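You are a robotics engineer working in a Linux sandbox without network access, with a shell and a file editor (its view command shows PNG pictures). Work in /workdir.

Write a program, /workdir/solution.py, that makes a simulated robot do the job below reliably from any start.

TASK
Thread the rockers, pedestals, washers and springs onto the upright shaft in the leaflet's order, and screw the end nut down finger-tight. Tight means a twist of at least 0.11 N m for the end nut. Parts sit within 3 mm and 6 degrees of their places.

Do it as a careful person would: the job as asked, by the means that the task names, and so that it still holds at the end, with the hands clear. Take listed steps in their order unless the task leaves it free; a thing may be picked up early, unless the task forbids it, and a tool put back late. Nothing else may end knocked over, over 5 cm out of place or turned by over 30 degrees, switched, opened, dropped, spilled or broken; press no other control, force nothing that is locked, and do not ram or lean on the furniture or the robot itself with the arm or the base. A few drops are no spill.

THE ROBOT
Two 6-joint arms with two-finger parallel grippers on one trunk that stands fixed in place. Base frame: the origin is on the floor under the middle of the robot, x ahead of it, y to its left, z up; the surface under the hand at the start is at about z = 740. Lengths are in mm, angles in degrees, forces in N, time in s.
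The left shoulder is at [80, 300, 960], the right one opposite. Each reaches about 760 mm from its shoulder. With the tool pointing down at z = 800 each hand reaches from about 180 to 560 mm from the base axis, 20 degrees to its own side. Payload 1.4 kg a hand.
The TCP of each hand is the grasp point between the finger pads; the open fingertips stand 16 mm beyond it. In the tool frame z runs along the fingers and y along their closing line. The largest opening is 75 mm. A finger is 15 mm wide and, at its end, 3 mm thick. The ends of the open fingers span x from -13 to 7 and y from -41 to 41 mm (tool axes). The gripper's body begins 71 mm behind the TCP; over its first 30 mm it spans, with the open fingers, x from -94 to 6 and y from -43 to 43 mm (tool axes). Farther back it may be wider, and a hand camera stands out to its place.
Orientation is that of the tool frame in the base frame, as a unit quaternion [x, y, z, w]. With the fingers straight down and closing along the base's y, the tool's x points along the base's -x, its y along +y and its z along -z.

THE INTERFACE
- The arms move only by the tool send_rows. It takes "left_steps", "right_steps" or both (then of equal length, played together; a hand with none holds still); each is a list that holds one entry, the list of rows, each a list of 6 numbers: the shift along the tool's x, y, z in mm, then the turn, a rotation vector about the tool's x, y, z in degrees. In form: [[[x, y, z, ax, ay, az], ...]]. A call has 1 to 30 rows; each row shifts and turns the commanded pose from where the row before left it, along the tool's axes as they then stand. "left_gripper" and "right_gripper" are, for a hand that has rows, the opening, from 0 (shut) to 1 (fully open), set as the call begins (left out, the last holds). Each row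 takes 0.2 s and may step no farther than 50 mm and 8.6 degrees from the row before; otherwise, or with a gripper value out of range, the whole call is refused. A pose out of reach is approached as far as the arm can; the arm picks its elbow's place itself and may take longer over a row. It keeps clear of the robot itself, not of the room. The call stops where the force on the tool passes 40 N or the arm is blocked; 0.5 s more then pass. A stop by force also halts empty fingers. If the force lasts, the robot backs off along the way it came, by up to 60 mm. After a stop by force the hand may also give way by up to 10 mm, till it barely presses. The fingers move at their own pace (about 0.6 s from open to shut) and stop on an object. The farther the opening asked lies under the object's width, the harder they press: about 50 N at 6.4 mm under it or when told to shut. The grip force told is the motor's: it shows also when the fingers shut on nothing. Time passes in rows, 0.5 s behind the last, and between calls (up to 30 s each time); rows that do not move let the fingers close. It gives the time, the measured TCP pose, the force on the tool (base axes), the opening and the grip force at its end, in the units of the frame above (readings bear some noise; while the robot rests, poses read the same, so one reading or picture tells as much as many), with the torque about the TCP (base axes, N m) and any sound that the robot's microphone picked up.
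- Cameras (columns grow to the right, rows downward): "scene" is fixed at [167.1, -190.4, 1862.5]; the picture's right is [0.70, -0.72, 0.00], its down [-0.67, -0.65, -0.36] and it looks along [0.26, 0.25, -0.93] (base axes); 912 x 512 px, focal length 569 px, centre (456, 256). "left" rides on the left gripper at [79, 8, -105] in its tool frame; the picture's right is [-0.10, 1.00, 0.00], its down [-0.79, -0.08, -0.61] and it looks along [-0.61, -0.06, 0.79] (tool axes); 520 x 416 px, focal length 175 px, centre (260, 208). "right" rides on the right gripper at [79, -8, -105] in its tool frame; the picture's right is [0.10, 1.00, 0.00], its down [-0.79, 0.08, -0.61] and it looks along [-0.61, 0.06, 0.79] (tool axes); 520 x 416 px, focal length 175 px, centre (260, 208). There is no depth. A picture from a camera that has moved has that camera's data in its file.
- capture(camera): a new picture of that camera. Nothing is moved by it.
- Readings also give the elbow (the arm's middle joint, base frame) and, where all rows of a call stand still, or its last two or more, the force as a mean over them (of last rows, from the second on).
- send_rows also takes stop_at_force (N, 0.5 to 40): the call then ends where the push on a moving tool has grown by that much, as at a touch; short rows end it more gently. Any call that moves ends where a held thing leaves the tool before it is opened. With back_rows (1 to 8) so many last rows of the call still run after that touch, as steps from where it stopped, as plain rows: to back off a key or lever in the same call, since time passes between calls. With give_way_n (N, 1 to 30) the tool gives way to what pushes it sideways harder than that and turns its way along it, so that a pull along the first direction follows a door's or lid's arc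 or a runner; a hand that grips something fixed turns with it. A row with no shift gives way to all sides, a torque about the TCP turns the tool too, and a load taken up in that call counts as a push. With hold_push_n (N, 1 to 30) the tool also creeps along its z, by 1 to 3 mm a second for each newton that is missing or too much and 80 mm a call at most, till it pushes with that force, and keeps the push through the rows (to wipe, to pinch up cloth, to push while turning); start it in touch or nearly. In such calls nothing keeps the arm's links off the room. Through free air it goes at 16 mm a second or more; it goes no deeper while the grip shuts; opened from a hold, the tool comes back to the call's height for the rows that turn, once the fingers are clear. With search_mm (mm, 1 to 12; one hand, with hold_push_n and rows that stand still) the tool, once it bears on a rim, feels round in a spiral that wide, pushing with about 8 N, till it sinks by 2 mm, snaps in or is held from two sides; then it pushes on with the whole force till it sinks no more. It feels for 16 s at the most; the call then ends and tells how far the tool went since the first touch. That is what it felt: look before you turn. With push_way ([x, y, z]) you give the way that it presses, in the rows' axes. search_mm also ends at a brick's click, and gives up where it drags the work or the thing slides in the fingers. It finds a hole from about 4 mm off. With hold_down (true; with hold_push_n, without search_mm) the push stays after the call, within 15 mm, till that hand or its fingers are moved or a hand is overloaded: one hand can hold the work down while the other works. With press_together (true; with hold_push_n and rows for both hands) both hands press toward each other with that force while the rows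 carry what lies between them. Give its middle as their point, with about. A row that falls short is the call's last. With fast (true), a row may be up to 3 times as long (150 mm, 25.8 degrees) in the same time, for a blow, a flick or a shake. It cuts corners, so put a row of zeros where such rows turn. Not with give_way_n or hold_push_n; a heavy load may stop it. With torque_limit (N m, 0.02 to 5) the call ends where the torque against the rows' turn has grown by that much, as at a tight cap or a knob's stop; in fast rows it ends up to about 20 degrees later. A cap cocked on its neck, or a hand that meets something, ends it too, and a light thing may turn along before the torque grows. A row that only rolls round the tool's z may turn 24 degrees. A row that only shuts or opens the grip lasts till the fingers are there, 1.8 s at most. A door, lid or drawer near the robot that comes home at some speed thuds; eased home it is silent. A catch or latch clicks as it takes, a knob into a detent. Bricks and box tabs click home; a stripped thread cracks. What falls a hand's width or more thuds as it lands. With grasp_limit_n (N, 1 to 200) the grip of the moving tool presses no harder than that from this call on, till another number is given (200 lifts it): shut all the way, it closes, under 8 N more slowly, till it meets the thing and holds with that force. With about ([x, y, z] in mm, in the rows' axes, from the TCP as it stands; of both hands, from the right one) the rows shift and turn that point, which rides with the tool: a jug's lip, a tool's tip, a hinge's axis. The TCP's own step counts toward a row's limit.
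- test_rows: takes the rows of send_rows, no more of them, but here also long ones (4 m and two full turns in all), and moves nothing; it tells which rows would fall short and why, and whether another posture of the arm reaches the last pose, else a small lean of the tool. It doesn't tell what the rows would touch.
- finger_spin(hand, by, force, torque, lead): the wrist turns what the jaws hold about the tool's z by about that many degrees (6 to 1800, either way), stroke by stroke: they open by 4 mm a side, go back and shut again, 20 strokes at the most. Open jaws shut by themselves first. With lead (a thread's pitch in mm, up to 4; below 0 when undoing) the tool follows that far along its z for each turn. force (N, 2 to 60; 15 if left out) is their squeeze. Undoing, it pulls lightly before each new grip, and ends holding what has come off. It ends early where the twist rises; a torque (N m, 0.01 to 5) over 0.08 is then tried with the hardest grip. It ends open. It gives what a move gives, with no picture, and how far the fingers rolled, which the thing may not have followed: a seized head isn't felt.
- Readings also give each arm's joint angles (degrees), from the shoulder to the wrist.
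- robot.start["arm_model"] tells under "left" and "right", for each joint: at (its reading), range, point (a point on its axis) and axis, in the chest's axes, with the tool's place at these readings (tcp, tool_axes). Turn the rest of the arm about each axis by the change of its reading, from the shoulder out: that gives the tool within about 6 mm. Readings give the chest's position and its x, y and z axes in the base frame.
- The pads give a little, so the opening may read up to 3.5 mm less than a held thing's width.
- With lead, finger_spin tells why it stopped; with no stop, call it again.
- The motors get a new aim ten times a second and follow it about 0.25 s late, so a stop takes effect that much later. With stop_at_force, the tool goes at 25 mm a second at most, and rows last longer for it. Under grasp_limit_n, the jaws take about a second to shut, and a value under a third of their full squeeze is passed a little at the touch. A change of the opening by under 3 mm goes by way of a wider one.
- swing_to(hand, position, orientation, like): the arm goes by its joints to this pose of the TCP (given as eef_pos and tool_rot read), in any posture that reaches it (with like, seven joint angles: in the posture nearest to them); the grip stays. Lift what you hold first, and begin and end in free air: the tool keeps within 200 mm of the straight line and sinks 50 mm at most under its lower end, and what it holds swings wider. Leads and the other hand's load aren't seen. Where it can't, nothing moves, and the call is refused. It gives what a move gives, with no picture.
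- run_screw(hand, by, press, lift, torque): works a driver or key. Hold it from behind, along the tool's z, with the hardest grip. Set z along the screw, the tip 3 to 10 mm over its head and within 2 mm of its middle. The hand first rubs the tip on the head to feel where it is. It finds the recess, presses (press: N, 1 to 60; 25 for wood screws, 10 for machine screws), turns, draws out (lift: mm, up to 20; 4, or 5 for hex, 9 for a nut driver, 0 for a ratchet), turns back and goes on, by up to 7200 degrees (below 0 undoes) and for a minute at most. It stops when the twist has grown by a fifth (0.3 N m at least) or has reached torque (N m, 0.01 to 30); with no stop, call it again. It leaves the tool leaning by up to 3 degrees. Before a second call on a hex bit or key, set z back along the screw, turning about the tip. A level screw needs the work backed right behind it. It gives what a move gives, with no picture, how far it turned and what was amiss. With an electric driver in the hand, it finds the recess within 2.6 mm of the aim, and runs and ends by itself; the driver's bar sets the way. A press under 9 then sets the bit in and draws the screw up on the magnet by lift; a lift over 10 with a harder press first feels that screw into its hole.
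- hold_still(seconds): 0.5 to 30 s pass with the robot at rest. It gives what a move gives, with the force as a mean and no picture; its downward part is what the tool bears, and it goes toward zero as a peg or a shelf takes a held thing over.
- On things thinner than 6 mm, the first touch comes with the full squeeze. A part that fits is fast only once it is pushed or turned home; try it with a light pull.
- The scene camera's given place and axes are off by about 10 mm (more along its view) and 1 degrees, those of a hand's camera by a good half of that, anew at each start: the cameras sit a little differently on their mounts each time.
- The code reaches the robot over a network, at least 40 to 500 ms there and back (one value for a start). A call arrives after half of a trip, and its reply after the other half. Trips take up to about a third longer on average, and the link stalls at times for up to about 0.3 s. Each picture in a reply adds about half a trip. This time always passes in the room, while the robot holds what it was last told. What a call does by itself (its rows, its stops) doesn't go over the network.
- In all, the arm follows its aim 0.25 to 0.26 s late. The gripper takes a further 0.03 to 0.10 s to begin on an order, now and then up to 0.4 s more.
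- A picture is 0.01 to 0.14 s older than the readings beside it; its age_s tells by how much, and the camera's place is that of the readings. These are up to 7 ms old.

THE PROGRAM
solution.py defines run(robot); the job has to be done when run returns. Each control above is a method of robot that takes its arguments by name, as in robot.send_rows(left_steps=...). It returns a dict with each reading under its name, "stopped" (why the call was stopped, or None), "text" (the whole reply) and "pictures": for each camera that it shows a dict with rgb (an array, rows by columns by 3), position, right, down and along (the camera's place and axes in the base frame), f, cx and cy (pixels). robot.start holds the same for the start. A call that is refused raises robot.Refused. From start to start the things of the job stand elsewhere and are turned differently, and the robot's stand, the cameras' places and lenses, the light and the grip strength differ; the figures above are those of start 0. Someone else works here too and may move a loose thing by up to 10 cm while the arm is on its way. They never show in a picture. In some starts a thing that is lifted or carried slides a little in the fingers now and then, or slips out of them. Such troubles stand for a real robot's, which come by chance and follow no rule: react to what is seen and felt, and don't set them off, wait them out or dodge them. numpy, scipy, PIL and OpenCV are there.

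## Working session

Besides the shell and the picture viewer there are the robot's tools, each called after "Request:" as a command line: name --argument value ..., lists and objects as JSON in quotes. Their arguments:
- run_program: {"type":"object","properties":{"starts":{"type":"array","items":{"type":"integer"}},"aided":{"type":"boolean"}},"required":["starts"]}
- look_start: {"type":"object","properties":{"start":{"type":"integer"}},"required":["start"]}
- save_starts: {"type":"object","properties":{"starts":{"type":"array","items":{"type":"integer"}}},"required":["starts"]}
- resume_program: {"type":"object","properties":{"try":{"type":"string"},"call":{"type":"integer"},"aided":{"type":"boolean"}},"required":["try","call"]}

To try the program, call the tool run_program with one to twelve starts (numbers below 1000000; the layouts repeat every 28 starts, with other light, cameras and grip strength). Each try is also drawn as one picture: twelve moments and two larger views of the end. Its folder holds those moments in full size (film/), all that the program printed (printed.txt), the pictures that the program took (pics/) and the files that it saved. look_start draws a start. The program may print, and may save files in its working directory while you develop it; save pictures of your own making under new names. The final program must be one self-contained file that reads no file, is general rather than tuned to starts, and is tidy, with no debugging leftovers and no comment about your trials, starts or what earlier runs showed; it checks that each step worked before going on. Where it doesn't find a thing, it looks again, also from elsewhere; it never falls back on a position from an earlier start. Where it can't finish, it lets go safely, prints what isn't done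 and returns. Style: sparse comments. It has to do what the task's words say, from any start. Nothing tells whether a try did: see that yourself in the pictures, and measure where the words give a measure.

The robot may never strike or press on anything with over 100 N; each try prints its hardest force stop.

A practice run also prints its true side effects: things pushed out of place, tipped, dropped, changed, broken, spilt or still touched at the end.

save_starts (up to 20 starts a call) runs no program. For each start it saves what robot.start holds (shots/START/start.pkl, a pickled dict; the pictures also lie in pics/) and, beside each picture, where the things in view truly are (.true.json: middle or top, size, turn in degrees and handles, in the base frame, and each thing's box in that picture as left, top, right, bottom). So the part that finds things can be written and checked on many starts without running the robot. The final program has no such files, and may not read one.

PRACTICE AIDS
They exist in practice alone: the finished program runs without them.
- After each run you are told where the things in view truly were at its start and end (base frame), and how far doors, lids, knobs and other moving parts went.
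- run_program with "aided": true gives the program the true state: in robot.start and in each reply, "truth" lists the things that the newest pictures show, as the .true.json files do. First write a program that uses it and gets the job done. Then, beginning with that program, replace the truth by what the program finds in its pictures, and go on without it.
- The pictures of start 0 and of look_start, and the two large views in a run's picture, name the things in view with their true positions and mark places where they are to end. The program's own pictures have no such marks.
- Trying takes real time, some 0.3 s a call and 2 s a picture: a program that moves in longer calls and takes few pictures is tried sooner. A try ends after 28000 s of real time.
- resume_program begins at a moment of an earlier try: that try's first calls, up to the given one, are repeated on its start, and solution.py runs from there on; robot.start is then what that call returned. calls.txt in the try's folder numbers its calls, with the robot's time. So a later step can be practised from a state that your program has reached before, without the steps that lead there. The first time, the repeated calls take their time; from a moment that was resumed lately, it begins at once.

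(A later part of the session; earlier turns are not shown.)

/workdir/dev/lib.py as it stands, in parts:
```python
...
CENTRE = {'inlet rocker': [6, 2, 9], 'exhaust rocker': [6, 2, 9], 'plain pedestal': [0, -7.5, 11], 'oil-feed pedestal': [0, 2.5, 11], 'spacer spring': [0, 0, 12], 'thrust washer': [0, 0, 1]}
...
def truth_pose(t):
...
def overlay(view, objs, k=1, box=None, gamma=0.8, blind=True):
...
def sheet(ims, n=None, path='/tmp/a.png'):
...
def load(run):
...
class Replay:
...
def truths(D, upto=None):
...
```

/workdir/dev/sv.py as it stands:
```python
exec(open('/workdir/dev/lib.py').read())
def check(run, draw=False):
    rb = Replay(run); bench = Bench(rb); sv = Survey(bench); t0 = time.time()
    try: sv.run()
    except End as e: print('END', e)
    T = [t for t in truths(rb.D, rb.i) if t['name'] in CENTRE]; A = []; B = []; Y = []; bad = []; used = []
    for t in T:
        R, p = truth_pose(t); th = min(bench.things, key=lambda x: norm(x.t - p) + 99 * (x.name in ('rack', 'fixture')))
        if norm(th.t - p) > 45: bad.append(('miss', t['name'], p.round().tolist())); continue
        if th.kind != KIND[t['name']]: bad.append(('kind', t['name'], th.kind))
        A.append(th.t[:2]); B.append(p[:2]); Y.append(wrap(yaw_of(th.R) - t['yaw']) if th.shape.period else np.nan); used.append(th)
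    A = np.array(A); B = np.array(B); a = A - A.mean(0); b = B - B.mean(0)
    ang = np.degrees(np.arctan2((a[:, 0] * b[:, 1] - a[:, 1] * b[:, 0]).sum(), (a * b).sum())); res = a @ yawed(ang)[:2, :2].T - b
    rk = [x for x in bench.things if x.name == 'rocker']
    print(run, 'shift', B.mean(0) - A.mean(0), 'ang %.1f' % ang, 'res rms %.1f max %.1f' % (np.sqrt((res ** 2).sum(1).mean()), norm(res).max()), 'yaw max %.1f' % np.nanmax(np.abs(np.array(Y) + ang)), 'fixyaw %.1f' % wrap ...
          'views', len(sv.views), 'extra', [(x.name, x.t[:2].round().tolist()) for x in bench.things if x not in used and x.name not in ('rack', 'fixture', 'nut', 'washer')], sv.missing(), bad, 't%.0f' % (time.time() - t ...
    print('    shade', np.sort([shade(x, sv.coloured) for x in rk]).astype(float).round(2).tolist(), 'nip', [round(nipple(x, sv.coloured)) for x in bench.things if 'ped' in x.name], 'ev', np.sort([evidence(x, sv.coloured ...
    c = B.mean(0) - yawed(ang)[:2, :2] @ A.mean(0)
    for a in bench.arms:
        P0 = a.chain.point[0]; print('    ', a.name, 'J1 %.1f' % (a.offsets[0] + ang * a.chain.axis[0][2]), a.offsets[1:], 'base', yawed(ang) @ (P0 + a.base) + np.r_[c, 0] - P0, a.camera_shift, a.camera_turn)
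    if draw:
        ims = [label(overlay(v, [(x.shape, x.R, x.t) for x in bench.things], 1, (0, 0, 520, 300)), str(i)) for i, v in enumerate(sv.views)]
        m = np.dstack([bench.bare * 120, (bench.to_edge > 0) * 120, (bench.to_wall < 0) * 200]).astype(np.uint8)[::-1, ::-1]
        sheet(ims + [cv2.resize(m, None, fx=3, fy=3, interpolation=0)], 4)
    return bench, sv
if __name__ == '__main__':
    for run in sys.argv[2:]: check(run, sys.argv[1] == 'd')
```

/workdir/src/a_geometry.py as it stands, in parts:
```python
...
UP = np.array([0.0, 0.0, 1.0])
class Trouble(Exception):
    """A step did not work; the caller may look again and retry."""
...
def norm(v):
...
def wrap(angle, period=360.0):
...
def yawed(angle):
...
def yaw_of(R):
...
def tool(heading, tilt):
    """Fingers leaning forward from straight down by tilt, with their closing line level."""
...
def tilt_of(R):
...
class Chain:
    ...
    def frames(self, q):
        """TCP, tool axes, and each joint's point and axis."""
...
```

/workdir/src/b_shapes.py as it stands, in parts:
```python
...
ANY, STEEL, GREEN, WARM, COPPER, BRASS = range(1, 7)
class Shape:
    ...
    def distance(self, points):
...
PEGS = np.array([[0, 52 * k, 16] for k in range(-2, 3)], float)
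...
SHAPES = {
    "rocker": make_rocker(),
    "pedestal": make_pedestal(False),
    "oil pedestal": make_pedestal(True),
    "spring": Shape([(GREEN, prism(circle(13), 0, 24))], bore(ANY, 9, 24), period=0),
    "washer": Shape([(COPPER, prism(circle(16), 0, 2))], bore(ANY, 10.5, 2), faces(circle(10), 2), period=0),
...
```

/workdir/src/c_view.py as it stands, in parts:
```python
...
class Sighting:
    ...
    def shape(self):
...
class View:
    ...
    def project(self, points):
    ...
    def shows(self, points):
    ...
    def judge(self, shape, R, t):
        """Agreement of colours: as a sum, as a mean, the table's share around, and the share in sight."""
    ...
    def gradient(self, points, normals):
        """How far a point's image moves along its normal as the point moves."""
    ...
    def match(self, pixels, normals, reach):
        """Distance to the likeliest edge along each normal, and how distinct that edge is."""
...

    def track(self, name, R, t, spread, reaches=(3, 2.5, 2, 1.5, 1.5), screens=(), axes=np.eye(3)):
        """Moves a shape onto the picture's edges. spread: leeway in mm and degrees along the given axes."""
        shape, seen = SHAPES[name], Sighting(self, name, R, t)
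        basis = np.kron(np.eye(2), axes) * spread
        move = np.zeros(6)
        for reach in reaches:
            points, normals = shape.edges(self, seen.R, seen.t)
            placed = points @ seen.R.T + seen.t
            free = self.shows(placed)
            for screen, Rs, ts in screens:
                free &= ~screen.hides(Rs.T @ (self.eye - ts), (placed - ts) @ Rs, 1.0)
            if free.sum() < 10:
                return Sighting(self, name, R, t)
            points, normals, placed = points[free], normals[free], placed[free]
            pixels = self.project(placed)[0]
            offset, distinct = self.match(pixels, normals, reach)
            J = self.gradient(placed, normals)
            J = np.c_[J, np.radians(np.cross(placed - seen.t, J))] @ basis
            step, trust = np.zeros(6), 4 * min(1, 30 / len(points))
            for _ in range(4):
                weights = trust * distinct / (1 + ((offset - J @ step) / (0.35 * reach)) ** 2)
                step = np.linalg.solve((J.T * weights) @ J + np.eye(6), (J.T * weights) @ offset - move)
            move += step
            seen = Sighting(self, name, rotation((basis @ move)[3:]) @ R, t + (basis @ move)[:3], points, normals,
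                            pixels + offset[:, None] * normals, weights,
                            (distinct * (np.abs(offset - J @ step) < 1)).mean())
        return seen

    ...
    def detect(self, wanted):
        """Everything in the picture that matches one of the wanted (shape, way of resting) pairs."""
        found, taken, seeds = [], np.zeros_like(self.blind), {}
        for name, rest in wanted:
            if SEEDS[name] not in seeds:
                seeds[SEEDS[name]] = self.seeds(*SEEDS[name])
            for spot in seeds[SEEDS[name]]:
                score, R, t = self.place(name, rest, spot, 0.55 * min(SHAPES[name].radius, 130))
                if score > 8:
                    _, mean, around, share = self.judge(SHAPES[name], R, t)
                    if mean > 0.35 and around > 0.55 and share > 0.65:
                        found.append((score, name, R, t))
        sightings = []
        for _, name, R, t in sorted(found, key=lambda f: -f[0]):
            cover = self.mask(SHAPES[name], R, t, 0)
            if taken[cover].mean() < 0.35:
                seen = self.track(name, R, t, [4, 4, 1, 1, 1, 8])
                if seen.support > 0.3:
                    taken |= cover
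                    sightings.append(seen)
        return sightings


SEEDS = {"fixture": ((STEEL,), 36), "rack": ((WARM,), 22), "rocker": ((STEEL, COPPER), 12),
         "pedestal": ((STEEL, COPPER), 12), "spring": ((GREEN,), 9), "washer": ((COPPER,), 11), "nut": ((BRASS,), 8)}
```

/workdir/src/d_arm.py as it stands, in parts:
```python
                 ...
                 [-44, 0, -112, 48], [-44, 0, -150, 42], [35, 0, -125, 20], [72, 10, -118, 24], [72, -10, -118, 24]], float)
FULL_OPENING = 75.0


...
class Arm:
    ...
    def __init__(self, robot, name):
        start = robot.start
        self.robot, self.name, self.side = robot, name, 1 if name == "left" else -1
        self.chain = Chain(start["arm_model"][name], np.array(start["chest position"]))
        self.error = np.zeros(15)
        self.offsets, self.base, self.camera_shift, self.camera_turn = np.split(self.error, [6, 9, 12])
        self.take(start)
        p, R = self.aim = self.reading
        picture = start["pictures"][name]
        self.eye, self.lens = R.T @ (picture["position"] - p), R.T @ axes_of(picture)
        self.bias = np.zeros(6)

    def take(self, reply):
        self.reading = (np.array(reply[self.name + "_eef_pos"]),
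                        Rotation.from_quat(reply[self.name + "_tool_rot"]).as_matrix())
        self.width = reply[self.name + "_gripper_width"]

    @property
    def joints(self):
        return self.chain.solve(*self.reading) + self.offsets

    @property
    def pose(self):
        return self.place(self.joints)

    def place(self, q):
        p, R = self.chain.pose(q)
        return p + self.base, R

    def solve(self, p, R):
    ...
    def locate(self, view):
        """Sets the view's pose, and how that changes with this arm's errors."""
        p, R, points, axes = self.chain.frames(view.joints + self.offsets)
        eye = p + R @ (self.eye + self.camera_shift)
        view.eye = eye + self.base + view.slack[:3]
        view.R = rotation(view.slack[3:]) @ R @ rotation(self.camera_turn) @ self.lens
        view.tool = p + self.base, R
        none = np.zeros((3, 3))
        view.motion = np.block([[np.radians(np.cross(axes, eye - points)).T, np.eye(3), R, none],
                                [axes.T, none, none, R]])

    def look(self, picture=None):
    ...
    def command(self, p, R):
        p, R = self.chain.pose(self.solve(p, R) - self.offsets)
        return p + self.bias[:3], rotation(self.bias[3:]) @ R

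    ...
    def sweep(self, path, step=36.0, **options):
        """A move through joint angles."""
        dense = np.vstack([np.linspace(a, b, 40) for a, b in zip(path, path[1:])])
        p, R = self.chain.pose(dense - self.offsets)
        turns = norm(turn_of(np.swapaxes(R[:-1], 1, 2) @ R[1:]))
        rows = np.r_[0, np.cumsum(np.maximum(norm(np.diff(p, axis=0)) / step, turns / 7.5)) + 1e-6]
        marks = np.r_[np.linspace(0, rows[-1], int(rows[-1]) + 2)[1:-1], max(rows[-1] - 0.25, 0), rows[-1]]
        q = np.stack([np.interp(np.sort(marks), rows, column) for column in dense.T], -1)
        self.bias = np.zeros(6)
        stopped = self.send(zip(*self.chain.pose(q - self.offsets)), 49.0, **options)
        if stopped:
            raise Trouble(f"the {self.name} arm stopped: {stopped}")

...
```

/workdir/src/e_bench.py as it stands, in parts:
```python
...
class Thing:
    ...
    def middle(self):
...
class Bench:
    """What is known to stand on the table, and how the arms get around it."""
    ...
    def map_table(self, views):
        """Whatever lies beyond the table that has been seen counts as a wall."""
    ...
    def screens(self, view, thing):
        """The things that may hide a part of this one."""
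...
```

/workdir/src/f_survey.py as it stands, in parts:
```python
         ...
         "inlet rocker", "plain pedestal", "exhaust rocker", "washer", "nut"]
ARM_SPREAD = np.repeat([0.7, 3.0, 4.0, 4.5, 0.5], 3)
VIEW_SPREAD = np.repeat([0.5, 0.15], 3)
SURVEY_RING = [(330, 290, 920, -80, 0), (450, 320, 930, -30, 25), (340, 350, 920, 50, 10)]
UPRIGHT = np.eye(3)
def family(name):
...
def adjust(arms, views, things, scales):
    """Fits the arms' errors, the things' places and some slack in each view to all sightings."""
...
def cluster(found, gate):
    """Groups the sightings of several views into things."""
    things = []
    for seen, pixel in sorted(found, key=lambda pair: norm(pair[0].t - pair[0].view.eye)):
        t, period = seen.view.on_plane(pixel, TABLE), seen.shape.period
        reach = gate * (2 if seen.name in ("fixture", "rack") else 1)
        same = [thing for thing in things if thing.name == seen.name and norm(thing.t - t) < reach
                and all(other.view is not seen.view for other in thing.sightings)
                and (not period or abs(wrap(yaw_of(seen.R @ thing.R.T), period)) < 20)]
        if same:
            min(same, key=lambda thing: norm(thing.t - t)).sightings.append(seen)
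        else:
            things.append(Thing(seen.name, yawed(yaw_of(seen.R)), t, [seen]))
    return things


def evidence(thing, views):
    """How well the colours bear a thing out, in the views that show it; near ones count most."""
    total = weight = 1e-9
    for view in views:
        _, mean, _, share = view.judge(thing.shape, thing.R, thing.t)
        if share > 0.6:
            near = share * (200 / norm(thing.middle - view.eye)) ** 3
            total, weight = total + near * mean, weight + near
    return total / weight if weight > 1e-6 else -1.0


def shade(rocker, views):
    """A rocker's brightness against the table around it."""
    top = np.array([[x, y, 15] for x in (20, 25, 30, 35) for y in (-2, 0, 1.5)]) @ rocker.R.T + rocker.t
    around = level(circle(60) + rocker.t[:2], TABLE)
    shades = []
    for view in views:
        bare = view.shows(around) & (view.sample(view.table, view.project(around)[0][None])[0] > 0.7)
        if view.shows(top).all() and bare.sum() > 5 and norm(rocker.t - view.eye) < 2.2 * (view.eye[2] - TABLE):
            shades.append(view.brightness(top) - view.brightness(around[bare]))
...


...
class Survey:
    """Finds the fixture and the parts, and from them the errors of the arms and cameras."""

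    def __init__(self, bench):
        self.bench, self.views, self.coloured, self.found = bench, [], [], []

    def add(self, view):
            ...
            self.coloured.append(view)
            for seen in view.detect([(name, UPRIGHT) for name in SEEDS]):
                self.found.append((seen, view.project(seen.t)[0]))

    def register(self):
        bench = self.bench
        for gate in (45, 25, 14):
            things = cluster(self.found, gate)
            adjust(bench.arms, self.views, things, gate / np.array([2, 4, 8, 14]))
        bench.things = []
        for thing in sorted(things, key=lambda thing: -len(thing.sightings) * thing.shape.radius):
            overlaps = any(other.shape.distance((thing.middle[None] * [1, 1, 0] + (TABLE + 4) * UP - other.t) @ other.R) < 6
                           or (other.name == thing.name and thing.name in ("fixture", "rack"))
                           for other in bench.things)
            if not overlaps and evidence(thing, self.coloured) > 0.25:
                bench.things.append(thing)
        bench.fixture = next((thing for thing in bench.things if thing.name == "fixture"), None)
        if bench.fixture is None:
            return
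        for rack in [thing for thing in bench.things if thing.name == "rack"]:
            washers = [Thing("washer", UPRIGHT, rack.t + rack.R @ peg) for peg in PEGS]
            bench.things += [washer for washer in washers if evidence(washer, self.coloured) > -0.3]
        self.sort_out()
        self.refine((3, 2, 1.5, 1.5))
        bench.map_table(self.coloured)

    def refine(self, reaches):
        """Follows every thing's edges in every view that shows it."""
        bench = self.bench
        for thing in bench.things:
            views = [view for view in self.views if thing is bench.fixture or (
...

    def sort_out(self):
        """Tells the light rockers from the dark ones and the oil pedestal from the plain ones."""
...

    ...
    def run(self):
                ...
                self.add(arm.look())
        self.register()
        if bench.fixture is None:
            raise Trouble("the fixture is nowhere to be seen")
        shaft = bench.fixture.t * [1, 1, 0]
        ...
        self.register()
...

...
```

```bash
cd /workdir; export OMP_NUM_THREADS=1; python3 - <<'E'
s=open('src/f_survey.py').read()
a=s.index('def evidence'); b=s.index('def shade')
s=s[:a]+'''def evidence(thing, views, edges=True):
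    """Agreement of colours, the table's share around and the edges' support; near views count most."""
    rows = [(1e-9, -1, 0, 0)]
    for view in views:
        _, mean, around, share = view.judge(thing.shape, thing.R, thing.t)
        if share > 0.6 and norm(thing.middle - view.eye) < 600:
            support = view.track(thing.name, thing.R, thing.t, [3, 3, 1, 0.5, 0.5, 3], (2.5, 1.5)).support if edges else 0
            rows.append((share / norm(thing.middle - view.eye) ** 2, mean, around, support))
    rows = np.array(rows)
    return np.average(rows[:, 1:], 0, rows[:, 0])


def overlap(a, b):
    return a.shape.distance((b.middle[None] * [1, 1, 0] + (b.t[2] + 4) * UP - a.t) @ a.R)[0] < 8


'''+s[b:]
a=s.index('    def register'); b=s.index('    def refine')
s=s[:a]+'''    def register(self):
        bench = self.bench
        for gate in (45, 25, 14):
            things = cluster([pair for pair in self.found if pair[0].name != "rack"], gate)
            adjust(bench.arms, self.views, things, gate / np.array([2, 4, 8, 14]))
        racks = [Thing("rack", rack.R, rack.t + shift * rack.R[:, 1]) for shift in range(-64, 65, 8)
                 for rack in cluster([pair for pair in self.found if pair[0].name == "rack"], 25)]
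        things += sorted(racks, key=lambda rack: evidence(rack, self.coloured, False)[0])[-1:]
        rated = [(thing, *evidence(thing, self.coloured)) for thing in things]
        bench.things = []
        for thing, mean, around, support in sorted(rated, key=lambda r: -r[3] - 0.2 * r[1] - (r[0].name == "fixture")):
            if mean > 0.1 and around > 0.5 and support > 0.47 and not any(
                    overlap(other, thing) or other.name == thing.name == "fixture" for other in bench.things):
                bench.things.append(thing)
        bench.fixture = next((thing for thing in bench.things if thing.name == "fixture"), None)
        if bench.fixture is None:
            return
        self.refine((4, 3, 2, 1.5, 1.5))
        for rack in [thing for thing in bench.things if thing.name == "rack"]:
            washers = [Thing("washer", UPRIGHT, rack.t + rack.R @ peg) for peg in PEGS]
            bench.things += [washer for washer in washers if evidence(washer, self.coloured, False)[0] > -0.6]
        self.sort_out()
        self.refine((3, 2, 1.5, 1.5))
        bench.map_table(self.coloured)

'''+s[b:]
s=s.replace("SURVEY_RING = [(330, 290, 920, -80, 0), (450, 320, 930, -30, 25), (340, 350, 920, 50, 10)]",
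"SURVEY_RING = [(330, 290, 930, -80, 12), (430, 310, 950, -45, 42), (450, 330, 930, -5, 25), (340, 370, 920, 45, 10)]")
s=s.replace('''        self.register()
        self.refine((5, 3, 2, 1.5, 1.5))
''','''        self.register()
''')
s=s.replace('''    def __init__(self, bench):
        self.bench, self.views''','''    def __init__(self, bench):
        self.bench, self.views''')
s=s.replace("for name in SEEDS])","for name in SHAPES])")
open('src/f_survey.py','w').write(s)
s=open('src/c_view.py').read()
s=s.replace('''         "pedestal": ((STEEL, COPPER), 12), "spring": ((GREEN,), 9), "washer": ((COPPER,), 11), "nut": ((BRASS,), 8)}''','''         "pedestal": ((STEEL, COPPER), 12), "oil pedestal": ((STEEL, COPPER), 12),
         "spring": ((GREEN,), 9), "washer": ((COPPER,), 11), "nut": ((BRASS,), 8)}''')
open('src/c_view.py','w').write(s)
s=open('src/f_survey.py').read()
s=s.replace("if thing.name == seen.name and norm","if family(thing.name) == family(seen.name) and norm")
open('src/f_survey.py','w').write(s)
s=open('dev/sv.py').read()
s=s.replace('''    try: sv.run()
    except End as e: print('END', e)
''','''    offline(rb, sv)
''').replace("evidence(x, sv.coloured) for x in bench.things]","evidence(x, sv.coloured)[2] for x in bench.things]")
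s=s.replace("def check(",'''def offline(rb, sv, n=None):
    arms = {a.name: a for a in sv.bench.arms}
    for a in arms.values(): sv.add(a.look(rb.start['pictures'][a.name]))
    done = False; seen_right = False; k = 0
    for name, kw, r in rb.D['log']:
        r = getattr(rb, name)()
        if name == 'capture':
            a = arms[kw['camera']]; k += 1
            if a.name == 'left' and seen_right and not done: sv.register(); done = True
            seen_right |= a.name == 'right'
            v = a.look(r['pictures'][a.name])
            sv.add(v) if tilt_of(v.tool[1]) < 47 else sv.views.append(v)
            if k >= (n or (16 if '014' in rb.D['dir'] or '013' in rb.D['dir'] else 18)): break
        else:
            for a in arms.values(): a.take(r)
    sv.register()
def check(''')
s=s.replace("res = a @ yawed(ang)[:2, :2].T - b","res = a @ yawed(ang)[:2, :2].T - b; sc = (res * b).sum() / (b * b).sum()").replace("'yaw max","'scale %.2f%% rest %.1f' % (100 * sc, np.sqrt(((res - sc * b) ** 2).sum(1).mean())), 'yaw max")
open('dev/sv.py','w').write(s)
E
(python3 dev/sv.py n 014_start5 014_start7 014_start9 > /tmp/o1 2>&1 &  python3 dev/sv.py n 014_start14 014_start18 013_start0 > /tmp/o2 2>&1; wait); cat /tmp/o1 /tmp/o2
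```

```text
014_start5 shift [-0.2  1.6] ang 0.0 res rms 2.3 max 4.3 scale 0.85% rest 1.0 yaw max 0.9 fixyaw 0.0 views 18 extra [] [] [] t33
    shade [-0.67, -0.58, -0.56, 0.19, 0.32, 0.39] nip [-955, -271, 679] ev [0.68, 0.73, 0.74] minsee 2 fix 13 off [3.7, 3.7] slack [0.93, 0.74, 0.75, 0.38, 0.32, 0.2]
     left J1 -0.1 [ 0.3  0.1  3.7 -0.1 -1.9] base [17.1  4.   0.7] [-6.4  5.8 -1.8] [ 0.  -0.2 -0.1]
     right J1 0.2 [ 0.5  0.2 -2.3 -0.3 -3.7] base [-8.7 -2.   3.8] [ 4.  -2.1 -5.6] [ 0.3  0.5 -0.1]
014_start7 shift [-0.4 -0.8] ang -0.1 res rms 3.4 max 6.5 scale 1.12% rest 1.7 yaw max 1.5 fixyaw 0.1 views 18 extra [] [] [] t29
    shade [-0.61, -0.54, -0.54, 0.33, 0.62, 0.62] nip [497, -212, -699] ev [0.62, 0.66, 0.7] minsee 0 fix 17 off [2.9, 2.4] slack [0.91, 1.04, 1.66, 0.63, 0.35, 0.37]
     left J1 0.1 [ 0.3 -0.3  2.4  0.6 -2.9] base [8.  0.3 0.3] [ 0.3 -4.4 -0.8] [-0.4 -0.8  0.2]
     right J1 -0.5 [ 1.1 -0.5  1.7 -2.3 -2.4] base [ 6.1 -7.  -0. ] [7.1 4.2 0.1] [-0.3  0.2 -0.2]
014_start9 shift [-1.4  0.9] ang 0.1 res rms 2.3 max 4.3 scale 0.94% rest 0.9 yaw max 1.7 fixyaw -0.0 views 18 extra [('pedestal', [738.0, 24.0])] [] [] t29
    shade [-0.63, -0.62, -0.58, 0.33, 0.34, 0.38] nip [-305, 1134, -1047, -26] ev [0.5, 0.68, 0.71] minsee 1 fix 14 off [4.2, 2.0] slack [0.67, 1.44, 0.96, 0.22, 0.31, 0.24]
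     left J1 0.1 [ 0.3 -0.3  4.2  0.9  2. ] base [15.1  3.3 -3.8] [  6.5  -3.3 -15.7] [0.3 0.4 0.1]
     right J1 0.3 [ 0.3 -0.3  1.4  2.  -1.2] base [3.2 3.2 0. ] [-2.6 -0.1  1.6] [-0.3  0.4 -0.1]
014_start14 shift [0.3 0.5] ang 0.3 res rms 1.7 max 2.8 scale 0.63% rest 0.8 yaw max 1.6 fixyaw 0.2 views 18 extra [] [] [] t32
    shade [-0.56, -0.48, -0.37, 0.37, 0.38, 0.42] nip [-970, 182, -789] ev [0.63, 0.66, 0.67] minsee 2 fix 17 off [1.7, 2.4] slack [0.39, 0.85, 0.81, 0.39, 0.2, 0.24]
     left J1 -0.6 [ 0.1  0.1 -0.2 -1.7 -0.7] base [-0.2  3.  -0.4] [-2.6 -1.4 -5.4] [0.6 0.3 0.1]
     right J1 0.6 [ 0.3 -0.2  0.6  1.8  2.4] base [ 2.  -1.3 -0.6] [ 2.5  3.5 -2.3] [-0.2  0.3 -0.1]
Traceback (most recent call last):
  File "/workdir/dev/sv.py", line 42, in <module>
    for run in sys.argv[2:]: check(run, sys.argv[1] == 'd')
                             ~~~~~^^^^^^^^^^^^^^^^^^^^^^^^^
  File "/workdir/dev/sv.py", line 30, in check
    print(run, 'shift', B.mean(0) - A.mean(0), 'ang %.1f' % ang, 'res rms %.1f max %.1f' % (np.sqrt((res ** 2).sum(1).mean()), norm(res).max()), 'scale %.2f%% rest %.1f' % (100 * sc, np.sqrt(((res - sc * b) ** 2).sum(1).mean())), 'yaw max %.1f' % np.nanmax(np.abs(np.array(Y) + ang)), 'fixyaw %.1f' % wrap(yaw_of(bench.fixture.R) + ang, 180),
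                                                                                                                                                                                                                                                                                                                         ^^^^^^^^^^^^^^^
AttributeError: 'NoneType' object has no attribute 'R'
```

```bash
cd /workdir; export OMP_NUM_THREADS=1; cat > /tmp/m.py <<'E'
import sys; argv=sys.argv; sys.argv=argv[:1]
exec(open('/workdir/dev/sv.py').read().replace("__main__","no"))
for run in argv[1:]:
    rb = Replay(run); bench = Bench(rb); sv = Survey(bench); offline(rb,sv)
    for v in sv.views: v.arm.robot=None
    pickle.dump((bench,sv.views,[t for t in truths(rb.D) if t['name'] in CENTRE]),open(f'/tmp/{run}.pkl','wb'))
E
cat > /tmp/m2.py <<'E'
exec(open('/workdir/dev/lib.py').read())
np.set_printoptions(precision=2)
for run in sys.argv[1:]:
    bench,views,T=pickle.load(open(f'/tmp/{run}.pkl','rb'))
    things=bench.things; na=30; nv=len(views); ex=['f','k1','grow','z','sag2','sag3','sag4','sag5','cx','cy','g1','g2','g3','g4','g5','g6']; n=na+6*nv+3*len(things)+len(ex); E0=n-len(ex)
    Js=[];rs=[]
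    for ti,th in enumerate(things):
        per=th.shape.period
        for s in th.sightings:
            v=s.view; vi=views.index(v); ai=bench.arms.index(v.arm); tw=yaw_of(s.R@th.R.T); R=yawed(tw-(wrap(tw,per) if per else 0))@th.R
            P=s.points@R.T+th.t; uv=v.project(P)[0]; miss=((s.pixels-uv)*s.normals).sum(1); G=v.gradient(P,s.normals)
            bv=-np.c_[G,np.radians(np.cross(P-v.eye,G))]; J=np.zeros((len(P),n)); Ja=bv@v.motion
            J[:,15*ai:15*ai+15]=Ja; J[:,na+6*vi:na+6*vi+6]=bv; k=na+6*nv+3*ti; J[:,k:k+2]=G[:,:2]; J[:,k+2]=np.radians(np.cross(P-th.t,G))[:,2]*bool(per)
            d=(uv-v.centre); rad=(d*s.normals).sum(1); c=v.project(th.middle)[0]
            p,Rt,pts,ax=v.arm.chain.frames(v.joints); com=p+Rt@[-30,0,-110]
            tq=[np.cross(com-pts[j],-UP)@ax[j]/300 for j in (1,2,3,4)]
            J[:,E0:]=np.c_[rad/100,rad*(d**2).sum(1)/v.f**2/100,np.sign(((uv-c)*s.normals).sum(1)),G[:,2]*(th.name not in('fixture','rack')),Ja[:,1:5]*tq,s.normals,Ja[:,:6]*(v.joints-v.arm.chain.at)/100]
            w=np.sqrt(s.weights/(1+np.average(miss**2,weights=s.weights+1e-9))**2); Js.append(J*w[:,None]); rs.append(miss*w)
    J=np.vstack(Js); r=np.concatenate(rs); H=J.T@J; g=J.T@r; c0=r@r
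    pr=[];pv=[]
    for ai,a in enumerate(bench.arms):
        M=np.zeros((15,n)); M[:,15*ai:15*ai+15]=np.diag(1/ARM_SPREAD); p,_,pts,ax=a.chain.frames(a.chain.at); M[6:9,15*ai:15*ai+6]=np.radians(np.cross(ax,p-pts)).T/4; pr.append(M); pv.append(-M[:,15*ai:15*ai+15]@a.error)
    for vi,v in enumerate(views):
        M=np.zeros((6,n)); M[:,na+6*vi:na+6*vi+6]=np.diag(1/VIEW_SPREAD); pr.append(M); pv.append(-v.slack/VIEW_SPREAD)
    for ti,th in enumerate(things):
        M=np.zeros((3,n)); k=na+6*nv+3*ti; M[:,k:k+3]=np.eye(3)/50; val=np.zeros(3)
        for t in T:
            R,p=truth_pose(t)
            if norm(p-th.t)<12 and th.name not in('rack','fixture'): M[:2,k:k+2]=np.eye(2)/.4; val[:2]=(p-th.t)[:2]/.4
        pr.append(M); pv.append(val)
    M=np.vstack(pr); val=np.concatenate(pv); H+=M.T@M; g+=M.T@val; c0+=val@val
    def fit(names):
        I=np.r_[np.arange(E0),[E0+ex.index(x) for x in names]].astype(int); x=np.linalg.solve(H[np.ix_(I,I)]+1e-6*np.eye(len(I)),g[I]); return c0-g[I]@x,x
    b,x=fit([]); print(run,'chi %.0f'%b,' '.join('%s %.2f(%.0f)'%(e,fit([e])[1][-1],b-fit([e])[0]) for e in ex))
    for names in (['f','k1','grow','z'],['grow','sag2','sag3','sag4','sag5'],['f','k1','grow','z','sag2','sag3','sag4','sag5']):
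        c,x=fit(names); print('   ',dict(zip(names,x[E0:].round(2).tolist())),'%.0f'%(b-c),'slack rms',(x[na:na+6*nv].reshape(-1,6)+[v.slack for v in views]).std(0))
E
(python3 /tmp/m.py 014_start5 014_start7 013_start0 &  python3 /tmp/m.py 014_start14 014_start9; wait); python3 /tmp/m2.py 014_start5 014_start7 013_start0 014_start14 014_start9
```

```text
014_start5 chi 1031 f -0.05(0) k1 -0.15(6) grow -0.17(115) z 0.40(4) sag2 0.18(3) sag3 0.83(14) sag4 1.79(20) sag5 -0.34(0) cx 0.16(1) cy -0.43(4) g1 -0.28(3) g2 -0.00(0) g3 -0.03(0) g4 -1.47(12) g5 0.13(0) g6 -0.09(1)
    {'f': -0.22, 'k1': -0.17, 'grow': -0.17, 'z': 0.67} 134 slack rms [0.25 0.42 0.23 0.15 0.1  0.13]
    {'grow': -0.17, 'sag2': 0.15, 'sag3': 0.17, 'sag4': 1.71, 'sag5': 0.4} 141 slack rms [0.23 0.43 0.19 0.15 0.09 0.13]
    {'f': -0.04, 'k1': -0.11, 'grow': -0.18, 'z': 0.7, 'sag2': 0.16, 'sag3': 0.15, 'sag4': 1.68, 'sag5': 1.08} 157 slack rms [0.22 0.42 0.2  0.14 0.09 0.13]
014_start7 chi 1219 f -0.37(7) k1 -0.13(6) grow -0.22(169) z 0.85(20) sag2 0.52(19) sag3 0.11(0) sag4 1.44(16) sag5 -0.14(0) cx 0.54(8) cy 0.41(3) g1 -0.75(17) g2 1.48(41) g3 -0.32(6) g4 -0.51(6) g5 0.06(0) g6 -0.05(0)
    {'f': -0.92, 'k1': -0.37, 'grow': -0.24, 'z': 1.1} 239 slack rms [0.45 0.58 0.57 0.29 0.16 0.16]
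    {'grow': -0.22, 'sag2': 0.57, 'sag3': -1.08, 'sag4': 2.77, 'sag5': 3.77} 217 slack rms [0.34 0.61 0.56 0.33 0.1  0.16]
    {'f': -0.7, 'k1': -0.29, 'grow': -0.24, 'z': 1.08, 'sag2': 0.57, 'sag3': -0.83, 'sag4': 1.65, 'sag5': 0.78} 267 slack rms [0.37 0.58 0.51 0.29 0.09 0.16]
013_start0 chi 476 f -0.25(1) k1 -0.18(2) grow -0.14(26) z 3.54(1) sag2 0.61(20) sag3 1.16(11) sag4 1.36(3) sag5 -0.51(0) cx 0.02(0) cy -0.23(0) g1 -1.07(18) g2 1.65(28) g3 -0.85(16) g4 -0.82(1) g5 -0.12(0) g6 0.03(0)
    {'f': -0.39, 'k1': -0.18, 'grow': -0.14, 'z': 4.21} 30 slack rms [0.17 0.27 0.21 0.08 0.09 0.08]
    {'grow': -0.13, 'sag2': 0.48, 'sag3': 0.53, 'sag4': -0.32, 'sag5': -0.4} 45 slack rms [0.14 0.21 0.11 0.08 0.05 0.07]
    {'f': -0.17, 'k1': -0.1, 'grow': -0.13, 'z': -2.52, 'sag2': 0.49, 'sag3': 0.63, 'sag4': -0.33, 'sag5': -0.04} 46 slack rms [0.15 0.21 0.1  0.07 0.05 0.07]
014_start14 chi 975 f -0.15(1) k1 -0.05(1) grow -0.12(51) z 0.43(6) sag2 0.33(8) sag3 0.30(2) sag4 0.81(5) sag5 1.30(1) cx 0.04(0) cy 0.29(1) g1 -0.53(8) g2 0.75(10) g3 -0.30(5) g4 -0.11(0) g5 -0.35(1) g6 0.05(0)
    {'f': -0.27, 'k1': -0.13, 'grow': -0.14, 'z': 0.66} 70 slack rms [0.31 0.48 0.29 0.17 0.1  0.12]
    {'grow': -0.13, 'sag2': 0.23, 'sag3': -0.16, 'sag4': 1.48, 'sag5': 4.05} 69 slack rms [0.26 0.47 0.28 0.18 0.09 0.12]
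    {'f': -0.06, 'k1': -0.08, 'grow': -0.14, 'z': 0.63, 'sag2': 0.23, 'sag3': -0.05, 'sag4': 1.14, 'sag5': 3.34} 83 slack rms [0.28 0.46 0.26 0.16 0.08 0.12]
014_start9 chi 1044 f -0.10(0) k1 -0.08(3) grow -0.16(104) z 0.56(10) sag2 0.38(14) sag3 0.13(0) sag4 1.02(8) sag5 1.86(2) cx -0.02(0) cy -0.06(0) g1 -0.82(20) g2 1.06(29) g3 -0.28(5) g4 -0.43(4) g5 -0.43(2) g6 -0.07(0)
    {'f': -0.35, 'k1': -0.2, 'grow': -0.18, 'z': 1.02} 141 slack rms [0.33 0.48 0.39 0.13 0.1  0.11]
    {'grow': -0.16, 'sag2': 0.4, 'sag3': -0.86, 'sag4': 2.16, 'sag5': 4.44} 137 slack rms [0.32 0.48 0.35 0.15 0.06 0.11]
    {'f': -0.02, 'k1': -0.1, 'grow': -0.18, 'z': 0.96, 'sag2': 0.45, 'sag3': -0.7, 'sag4': 1.65, 'sag5': 3.61} 165 slack rms [0.3  0.45 0.3  0.13 0.05 0.11]
```

```bash
cd /workdir; export OMP_NUM_THREADS=1; python3 - <<'E'
s=open('/tmp/m2.py').read()
s=s.replace("'g1','g2','g3','g4','g5','g6']","'sag6','b4','b5','b6','d1','d2','d3','d4','d5','d6','gmm']")
s=s.replace("for j in (1,2,3,4)]","for j in (1,2,3,4,5)]; tq=np.array(tq); prev=[w for w in views[:vi] if w.arm is v.arm]; dq=np.tanh(v.joints-prev[-1].joints) if prev else np.zeros(6)")
s=s.replace("Ja[:,1:5]*tq,s.normals,Ja[:,:6]*(v.joints-v.arm.chain.at)/100]","Ja[:,1:5]*tq[:4],s.normals,Ja[:,5]*tq[4],Ja[:,3:6]*np.tanh(tq[2:]*40),Ja[:,:6]*dq,np.sign(((uv-c)*s.normals).sum(1))*norm(G)]")
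s=s[:s.index("    b,x=fit([])")]+'''    base=['grow','z','sag2','sag3','sag4']; b,x=fit(base); print(run,x[E0:],' '.join('%s %.2f(%.0f)'%(e,fit(base+[e])[1][-1],b-fit(base+[e])[0]) for e in ex if e not in base), 'gmm alone %.0f'%(fit(base[1:]+['gmm'])[0]-b))
'''
open('/tmp/m2.py','w').write(s)
E
python3 /tmp/m2.py 014_start5 014_start7 013_start0 014_start14 014_start9
```

```text
014_start5 [-0.18  0.68  0.14  0.23  1.56] f 0.05(0) k1 -0.09(3) sag5 1.00(1) cx 0.15(1) cy -0.36(3) sag6 54.53(2) b4 0.00(0) b5 0.05(1) b6 1.37(2) d1 -0.13(16) d2 0.09(3) d3 -0.04(1) d4 0.03(1) d5 -0.12(6) d6 -0.02(0) gmm -0.09(2) gmm alone 4
014_start7 [-0.24  1.19  0.65 -0.88  1.72] f -0.21(2) k1 -0.12(5) sag5 2.42(3) cx 0.50(6) cy 0.30(1) sag6 68.21(1) b4 0.17(5) b5 0.07(1) b6 1.72(1) d1 -0.16(33) d2 0.15(17) d3 -0.07(5) d4 -0.00(0) d5 -0.36(52) d6 -0.02(0) gmm -0.07(1) gmm alone 11
013_start0 [-0.13 -2.92  0.51  0.63 -0.27] f -0.10(0) k1 -0.08(0) sag5 0.30(0) cx -0.08(0) cy -0.27(0) sag6 -10.75(0) b4 0.16(1) b5 -0.02(0) b6 -0.28(0) d1 -0.08(4) d2 0.08(2) d3 -0.08(2) d4 0.02(0) d5 -0.20(6) d6 0.02(0) gmm -0.25(6) gmm alone -6
014_start14 [-0.14  0.67  0.27 -0.08  0.62] f -0.02(0) k1 -0.06(1) sag5 3.53(6) cx 0.05(0) cy 0.21(1) sag6 -234.10(6) b4 0.11(2) b5 0.10(2) b6 -5.91(6) d1 -0.14(25) d2 0.08(4) d3 -0.04(2) d4 0.01(0) d5 -0.10(4) d6 0.02(0) gmm 0.02(0) gmm alone 8
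014_start9 [-0.17  0.94  0.5  -0.71  1.11] f 0.07(0) k1 -0.11(5) sag5 3.80(7) cx -0.05(0) cy -0.18(0) sag6 -12.34(0) b4 0.09(2) b5 0.09(2) b6 -0.31(0) d1 -0.15(34) d2 0.07(4) d3 -0.02(1) d4 -0.01(0) d5 -0.11(5) d6 -0.05(1) gmm -0.06(1) gmm alone 7
```

```bash
cd /workdir; export OMP_NUM_THREADS=1; python3 - <<'E'
s=open('src/d_arm.py').read()
s=s.replace('''        self.error = np.zeros(15)
        self.offsets, self.base, self.camera_shift, self.camera_turn = np.split(self.error, [6, 9, 12])
''','''        self.error = np.zeros(16)
        self.offsets, self.base, self.camera_shift, self.camera_turn, self.softness = np.split(self.error, [6, 9, 12, 15])
''')
s=s.replace('''    @property
    def joints(self):
        return self.chain.solve(*self.reading) + self.offsets
''','''    def sag(self, q):
        """How far the hand's weight usually bends each joint, beyond what it does at the start."""
        def levers(q):
            p, R, points, axes = self.chain.frames(q)
            return (np.cross(UP, (p + R @ [-30, 0, -110])[..., None, :] - points) * axes).sum(-1)
        return SAG * (levers(q) - levers(self.chain.at))

    def drift(self, q):
        return self.offsets + (1 + self.softness) * self.sag(q)

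    @property
    def joints(self):
        q = self.chain.solve(*self.reading)
        return q + self.drift(q)
''')
s=s.replace("FULL_OPENING = 75.0","FULL_OPENING = 75.0\nSAG = np.array([0, 0.35, 0.1, 1.0, 1.0, 0]) / 300")
s=s.replace("self.chain.frames(view.joints + self.offsets)","self.chain.frames(view.joints + self.drift(view.joints))")
s=s.replace('''        none = np.zeros((3, 3))
        view.motion = np.block([[np.radians(np.cross(axes, eye - points)).T, np.eye(3), R, none],
                                [axes.T, none, none, R]])
''','''        by_joint = np.c_[np.radians(np.cross(axes, eye - points)), axes].T
        view.motion = np.c_[by_joint, np.eye(6, 3), np.kron(np.eye(2), R), by_joint @ self.sag(view.joints)]
''')
s=s.replace('''        p, R = self.chain.pose(self.solve(p, R) - self.offsets)
''','''        q = self.solve(p, R)
        p, R = self.chain.pose(q - self.drift(q))
''')
s=s.replace('''        p, R = self.chain.pose(dense - self.offsets)
''','''        dense -= self.drift(dense)
        p, R = self.chain.pose(dense)
''').replace("zip(*self.chain.pose(q - self.offsets))","zip(*self.chain.pose(q))")
open('src/d_arm.py','w').write(s)
s=open('src/f_survey.py').read()
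s=s.replace("np.repeat([0.7, 3.0, 4.0, 4.5, 0.5], 3)","np.r_[np.repeat([0.7, 3.0, 4.0, 4.5, 0.5], 3), 0.6]").replace("np.repeat([0.5, 0.15], 3)","np.array([0.7, 0.9, 0.4, 0.2, 0.15, 0.2])")
open('src/f_survey.py','w').write(s)
s=open('src/c_view.py').read()
s=s.replace('''            offset, distinct = self.match(pixels, normals, reach)
''','''            offset, distinct = self.match(pixels, normals, reach)
            # Rounded edges look a little smaller than they are.
            offset += 0.17 * np.sign(((pixels - self.project(seen.t + seen.R @ shape.middle)[0]) * normals).sum(1))
''')
open('src/c_view.py','w').write(s)
E
cat > /tmp/e.py <<'E'
import sys; argv=sys.argv; sys.argv=argv[:1]
exec(open('/workdir/dev/sv.py').read().replace("__main__","no"))
rb = Replay(argv[1]); bench = Bench(rb); sv = Survey(bench); offline(rb,sv,int(argv[2]))
things=cluster(sv.found,14)
for th in things:
    if th.name in('fixture',): print(th.name,th.t,len(th.sightings),evidence(th,sv.coloured).round(2).tolist())
print([a.error for a in bench.arms])
sheet([overlay(v,[(x.shape,x.R,x.t) for x in things if len(x.sightings)>1 or x.name=='fixture'],1,(0,0,520,260)) for v in sv.coloured[:12]],4)
E
(python3 dev/sv.py n 014_start5 014_start7 014_start9 2>&1 | grep shift > /tmp/o1 &  python3 dev/sv.py n 014_start14 013_start0 2>&1 | grep shift > /tmp/o2; python3 /tmp/e.py 014_start18 6; wait); cat /tmp/o1 /tmp/o2
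```

```text
fixture [464.4 166.1 740. ] 2 [0.65, 0.66, 0.47]
[array([ 0.4, -0.3,  0.2,  3. ,  1.7,  0.4, 13.2,  1.9, -3.8, -1.1,  4.9,  6.2,  0. ,  0. , -0.1, -0.4]), array([  0.3,  -0.1,  -0.4,  -3.9,   0.3,  -3.1, -18.4,  -2.8,  -1.1,   1.4,  -0.6,  -1.8,  -0. ,   0. ,  -0.1,   0.3])]
014_start5 shift [0.4 1.7] ang 0.1 res rms 1.7 max 3.7 scale 0.59% rest 1.0 yaw max 1.0 fixyaw -0.0 views 18 extra [] [] [] t34
014_start7 shift [-0.4 -1. ] ang -0.1 res rms 1.8 max 4.3 scale 0.32% rest 1.6 yaw max 1.5 fixyaw 0.1 views 18 extra [] [] [] t28
014_start9 shift [-1.   0.3] ang 0.1 res rms 1.0 max 1.8 scale 0.27% rest 0.7 yaw max 1.5 fixyaw -0.1 views 18 extra [] [] [] t32
014_start14 shift [0.2 0.3] ang 0.3 res rms 1.5 max 2.6 scale 0.49% rest 0.9 yaw max 1.6 fixyaw 0.1 views 18 extra [] [] [] t34
    print(run, 'shift', B.mean(0) - A.mean(0), 'ang %.1f' % ang, 'res rms %.1f max %.1f' % (np.sqrt((res ** 2).sum(1).mean()), norm(res).max()), 'scale %.2f%% rest %.1f' % (100 * sc, np.sqrt(((res - sc * b) ** 2).sum(1).mean())), 'yaw max %.1f' % np.nanmax(np.abs(np.array(Y) + ang)), 'fixyaw %.1f' % wrap(yaw_of(bench.fixture.R) + ang, 180),
```

View /tmp/a.png

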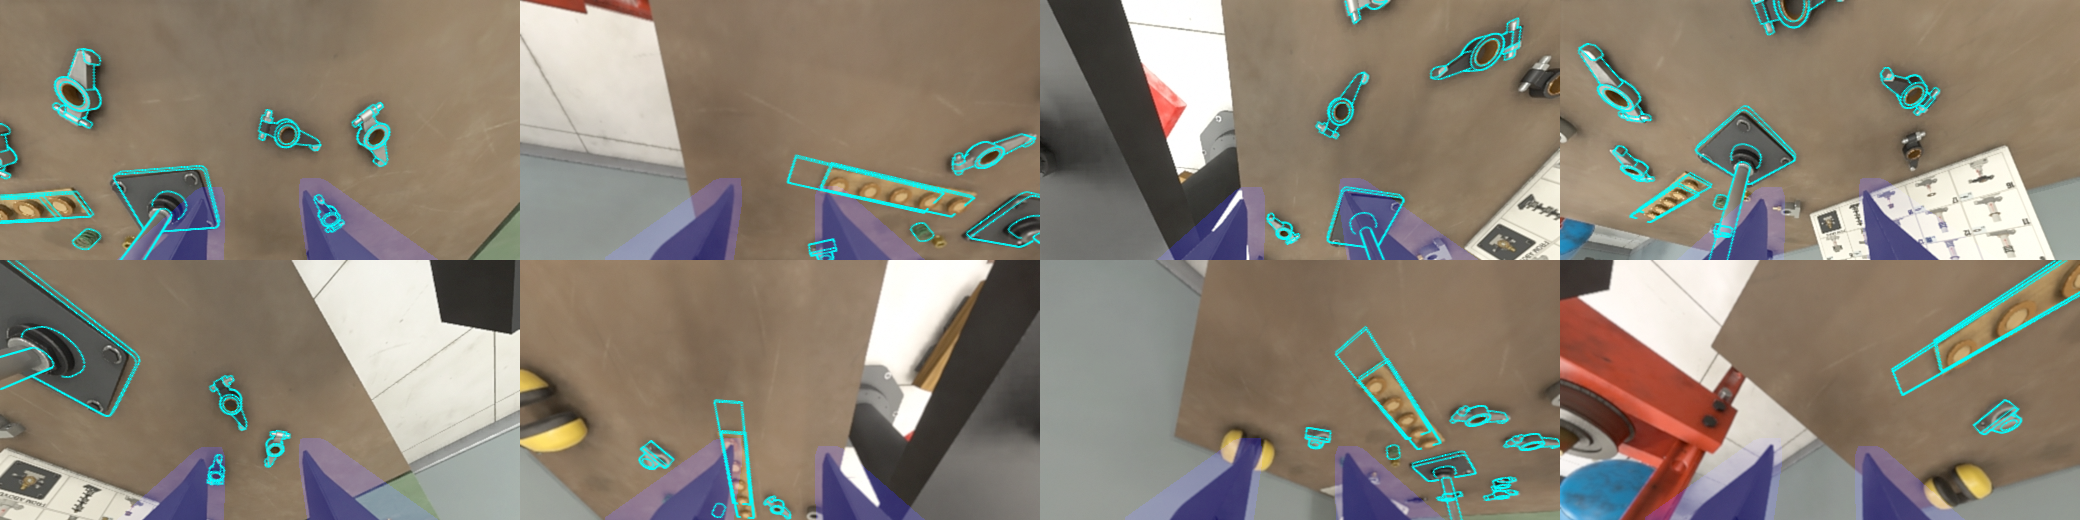

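```bash
cd /workdir; export OMP_NUM_THREADS=1; python3 - <<'E'
s=open('src/c_view.py').read()
s=s.replace("def track(self, name, R, t, spread, reaches=(3, 2.5, 2, 1.5, 1.5), screens=(), axes=np.eye(3)):","def track(self, name, R, t, spread, screens=(), axes=np.eye(3), rounds=5):")
s=s.replace('''        for reach in reaches:
''','''        widest = np.clip(1.2 * max(spread[:3]) * self.f / norm(t - self.eye), 2.5, 10)
        for reach in np.geomspace(widest, 1.5, rounds):
''')
s=s.replace("seen = self.track(name, R, t, [4, 4, 1, 1, 1, 8])","leeway = 3 + SHAPES[name].radius / 20\n                seen = self.track(name, R, t, [leeway, leeway, 1, 1, 1, 8])")
open('src/c_view.py','w').write(s)
s=open('src/f_survey.py').read()
s=s.replace("[3, 3, 1, 0.5, 0.5, 3], (2.5, 1.5)).support","[3, 3, 1, 0.5, 0.5, 3], rounds=2).support")
s=s.replace('''        rated = [(thing, *evidence''','''        bench.things = []
        self.refine(things, 6)
        rated = [(thing, *evidence''')
s=s.replace('''        bench.things = []
        for thing, mean''','''        for thing, mean''')
s=s.replace("        self.refine((4, 3, 2, 1.5, 1.5))\n","")
s=s.replace("self.refine((3, 2, 1.5, 1.5))","self.refine(bench.things, 3)")
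a=s.index('    def refine'); b=s.index('    def sort_out')
s=s[:a]+'''    def refine(self, things, leeway):
        """Follows each thing's edges in every view that shows it, and fits everything to them."""
        for thing in things:
            views = [view for view in self.views if thing.name == "fixture" or (
                view in self.coloured and view.shows(thing.middle) and norm(thing.middle - view.eye) < 500)]
            tracked = [view.track(thing.name, thing.R, thing.t, [leeway, leeway, 2, 0.7, 0.7, leeway],
                                  self.bench.screens(view, thing)) for view in views]
            thing.sightings = [seen for seen in tracked if seen.support > 0.5 and len(seen.points) > 20]
        adjust(self.bench.arms, self.views, things, (6, 3, 1.5, 1, 1))

'''+s[b:]
s=s.replace('''        if bench.fixture is None:
            raise Trouble("the fixture is nowhere to be seen")
        shaft''','''        if bench.fixture is None:
            raise Trouble("the fixture is nowhere to be seen")
        shaft''')
open('src/f_survey.py','w').write(s)
E
(python3 dev/sv.py n 014_start5 014_start7 014_start9 2>&1 | grep -v ' J1' > /tmp/o1 &  python3 dev/sv.py n 014_start14 013_start0 014_start18 2>&1 | grep -v ' J1' > /tmp/o2; wait); cat /tmp/o1 /tmp/o2 | cut -c1-330
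```

```text
014_start5 shift [-0.1  1.3] ang 0.1 res rms 1.1 max 2.4 scale 0.33% rest 0.7 yaw max 1.1 fixyaw -0.0 views 18 extra [] [] [] t34
    shade [-0.67, -0.58, -0.56, 0.19, 0.32, 0.39] nip [-952, -276, 684] ev [0.68, 0.73, 0.74] minsee 2 fix 13 off [3.5, 3.9] slack [0.86, 1.3, 0.2, 0.41, 0.17, 0.24]
014_start7 shift [-0.5 -1.3] ang -0.2 res rms 1.4 max 2.7 scale 0.24% rest 1.2 yaw max 1.4 fixyaw 0.1 views 18 extra [] [] [] t32
    shade [-0.6, -0.54, -0.54, 0.33, 0.61, 0.62] nip [500, -229, -706] ev [0.65, 0.68, 0.68] minsee 0 fix 17 off [3.1, 2.7] slack [0.96, 1.86, 1.36, 0.83, 0.23, 0.39]
014_start9 shift [-1.   0.4] ang 0.0 res rms 0.9 max 1.7 scale 0.25% rest 0.8 yaw max 1.5 fixyaw -0.1 views 18 extra [('pedestal', [736.0, 27.0])] [] [] t34
    shade [-0.63, -0.62, -0.58, 0.34, 0.34, 0.38] nip [-313, -1061, 1158, -25] ev [0.51, 0.69, 0.71] minsee 0 fix 14 off [3.9, 1.9] slack [0.83, 1.57, 0.44, 0.37, 0.14, 0.23]
014_start14 shift [0.2 0.1] ang 0.3 res rms 0.9 max 1.6 scale 0.17% rest 0.8 yaw max 1.5 fixyaw 0.2 views 18 extra [] [] [] t29
    shade [-0.55, -0.47, -0.37, 0.37, 0.38, 0.42] nip [-968, 194, -781] ev [0.63, 0.67, 0.67] minsee 3 fix 17 off [1.8, 2.2] slack [0.79, 1.24, 0.54, 0.49, 0.2, 0.26]
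013_start0 shift [-0.9 -0.5] ang 0.0 res rms 1.1 max 2.7 scale 0.17% rest 1.0 yaw max 1.3 fixyaw 0.0 views 18 extra [] [] [] t31
    shade [-0.62, -0.48, -0.42, 0.33, 0.36, 0.41] nip [-440, 22, -901] ev [0.67, 0.68, 0.68] minsee 0 fix 17 off [5.8, 2.5] slack [1.09, 1.06, 0.98, 0.31, 0.19, 0.24]
014_start18 shift [-1.8  1. ] ang 0.1 res rms 1.4 max 2.1 scale 0.49% rest 0.8 yaw max 1.1 fixyaw 0.1 views 18 extra [] ['plain pedestal', 'oil pedestal'] [('miss', 'oil-feed pedestal', [634.0, 97.0, 740.0]), ('miss', 'plain pedestal', [275.0, -13.0, 740.0])] t31
    shade [-0.55, -0.5, -0.46, 0.29, 0.33, 0.41] nip [-1180] ev [0.57, 0.66, 0.67] minsee 1 fix 14 off [3.4, 4.6] slack [2.44, 2.1, 0.74, 0.9, 0.43, 0.81]
```

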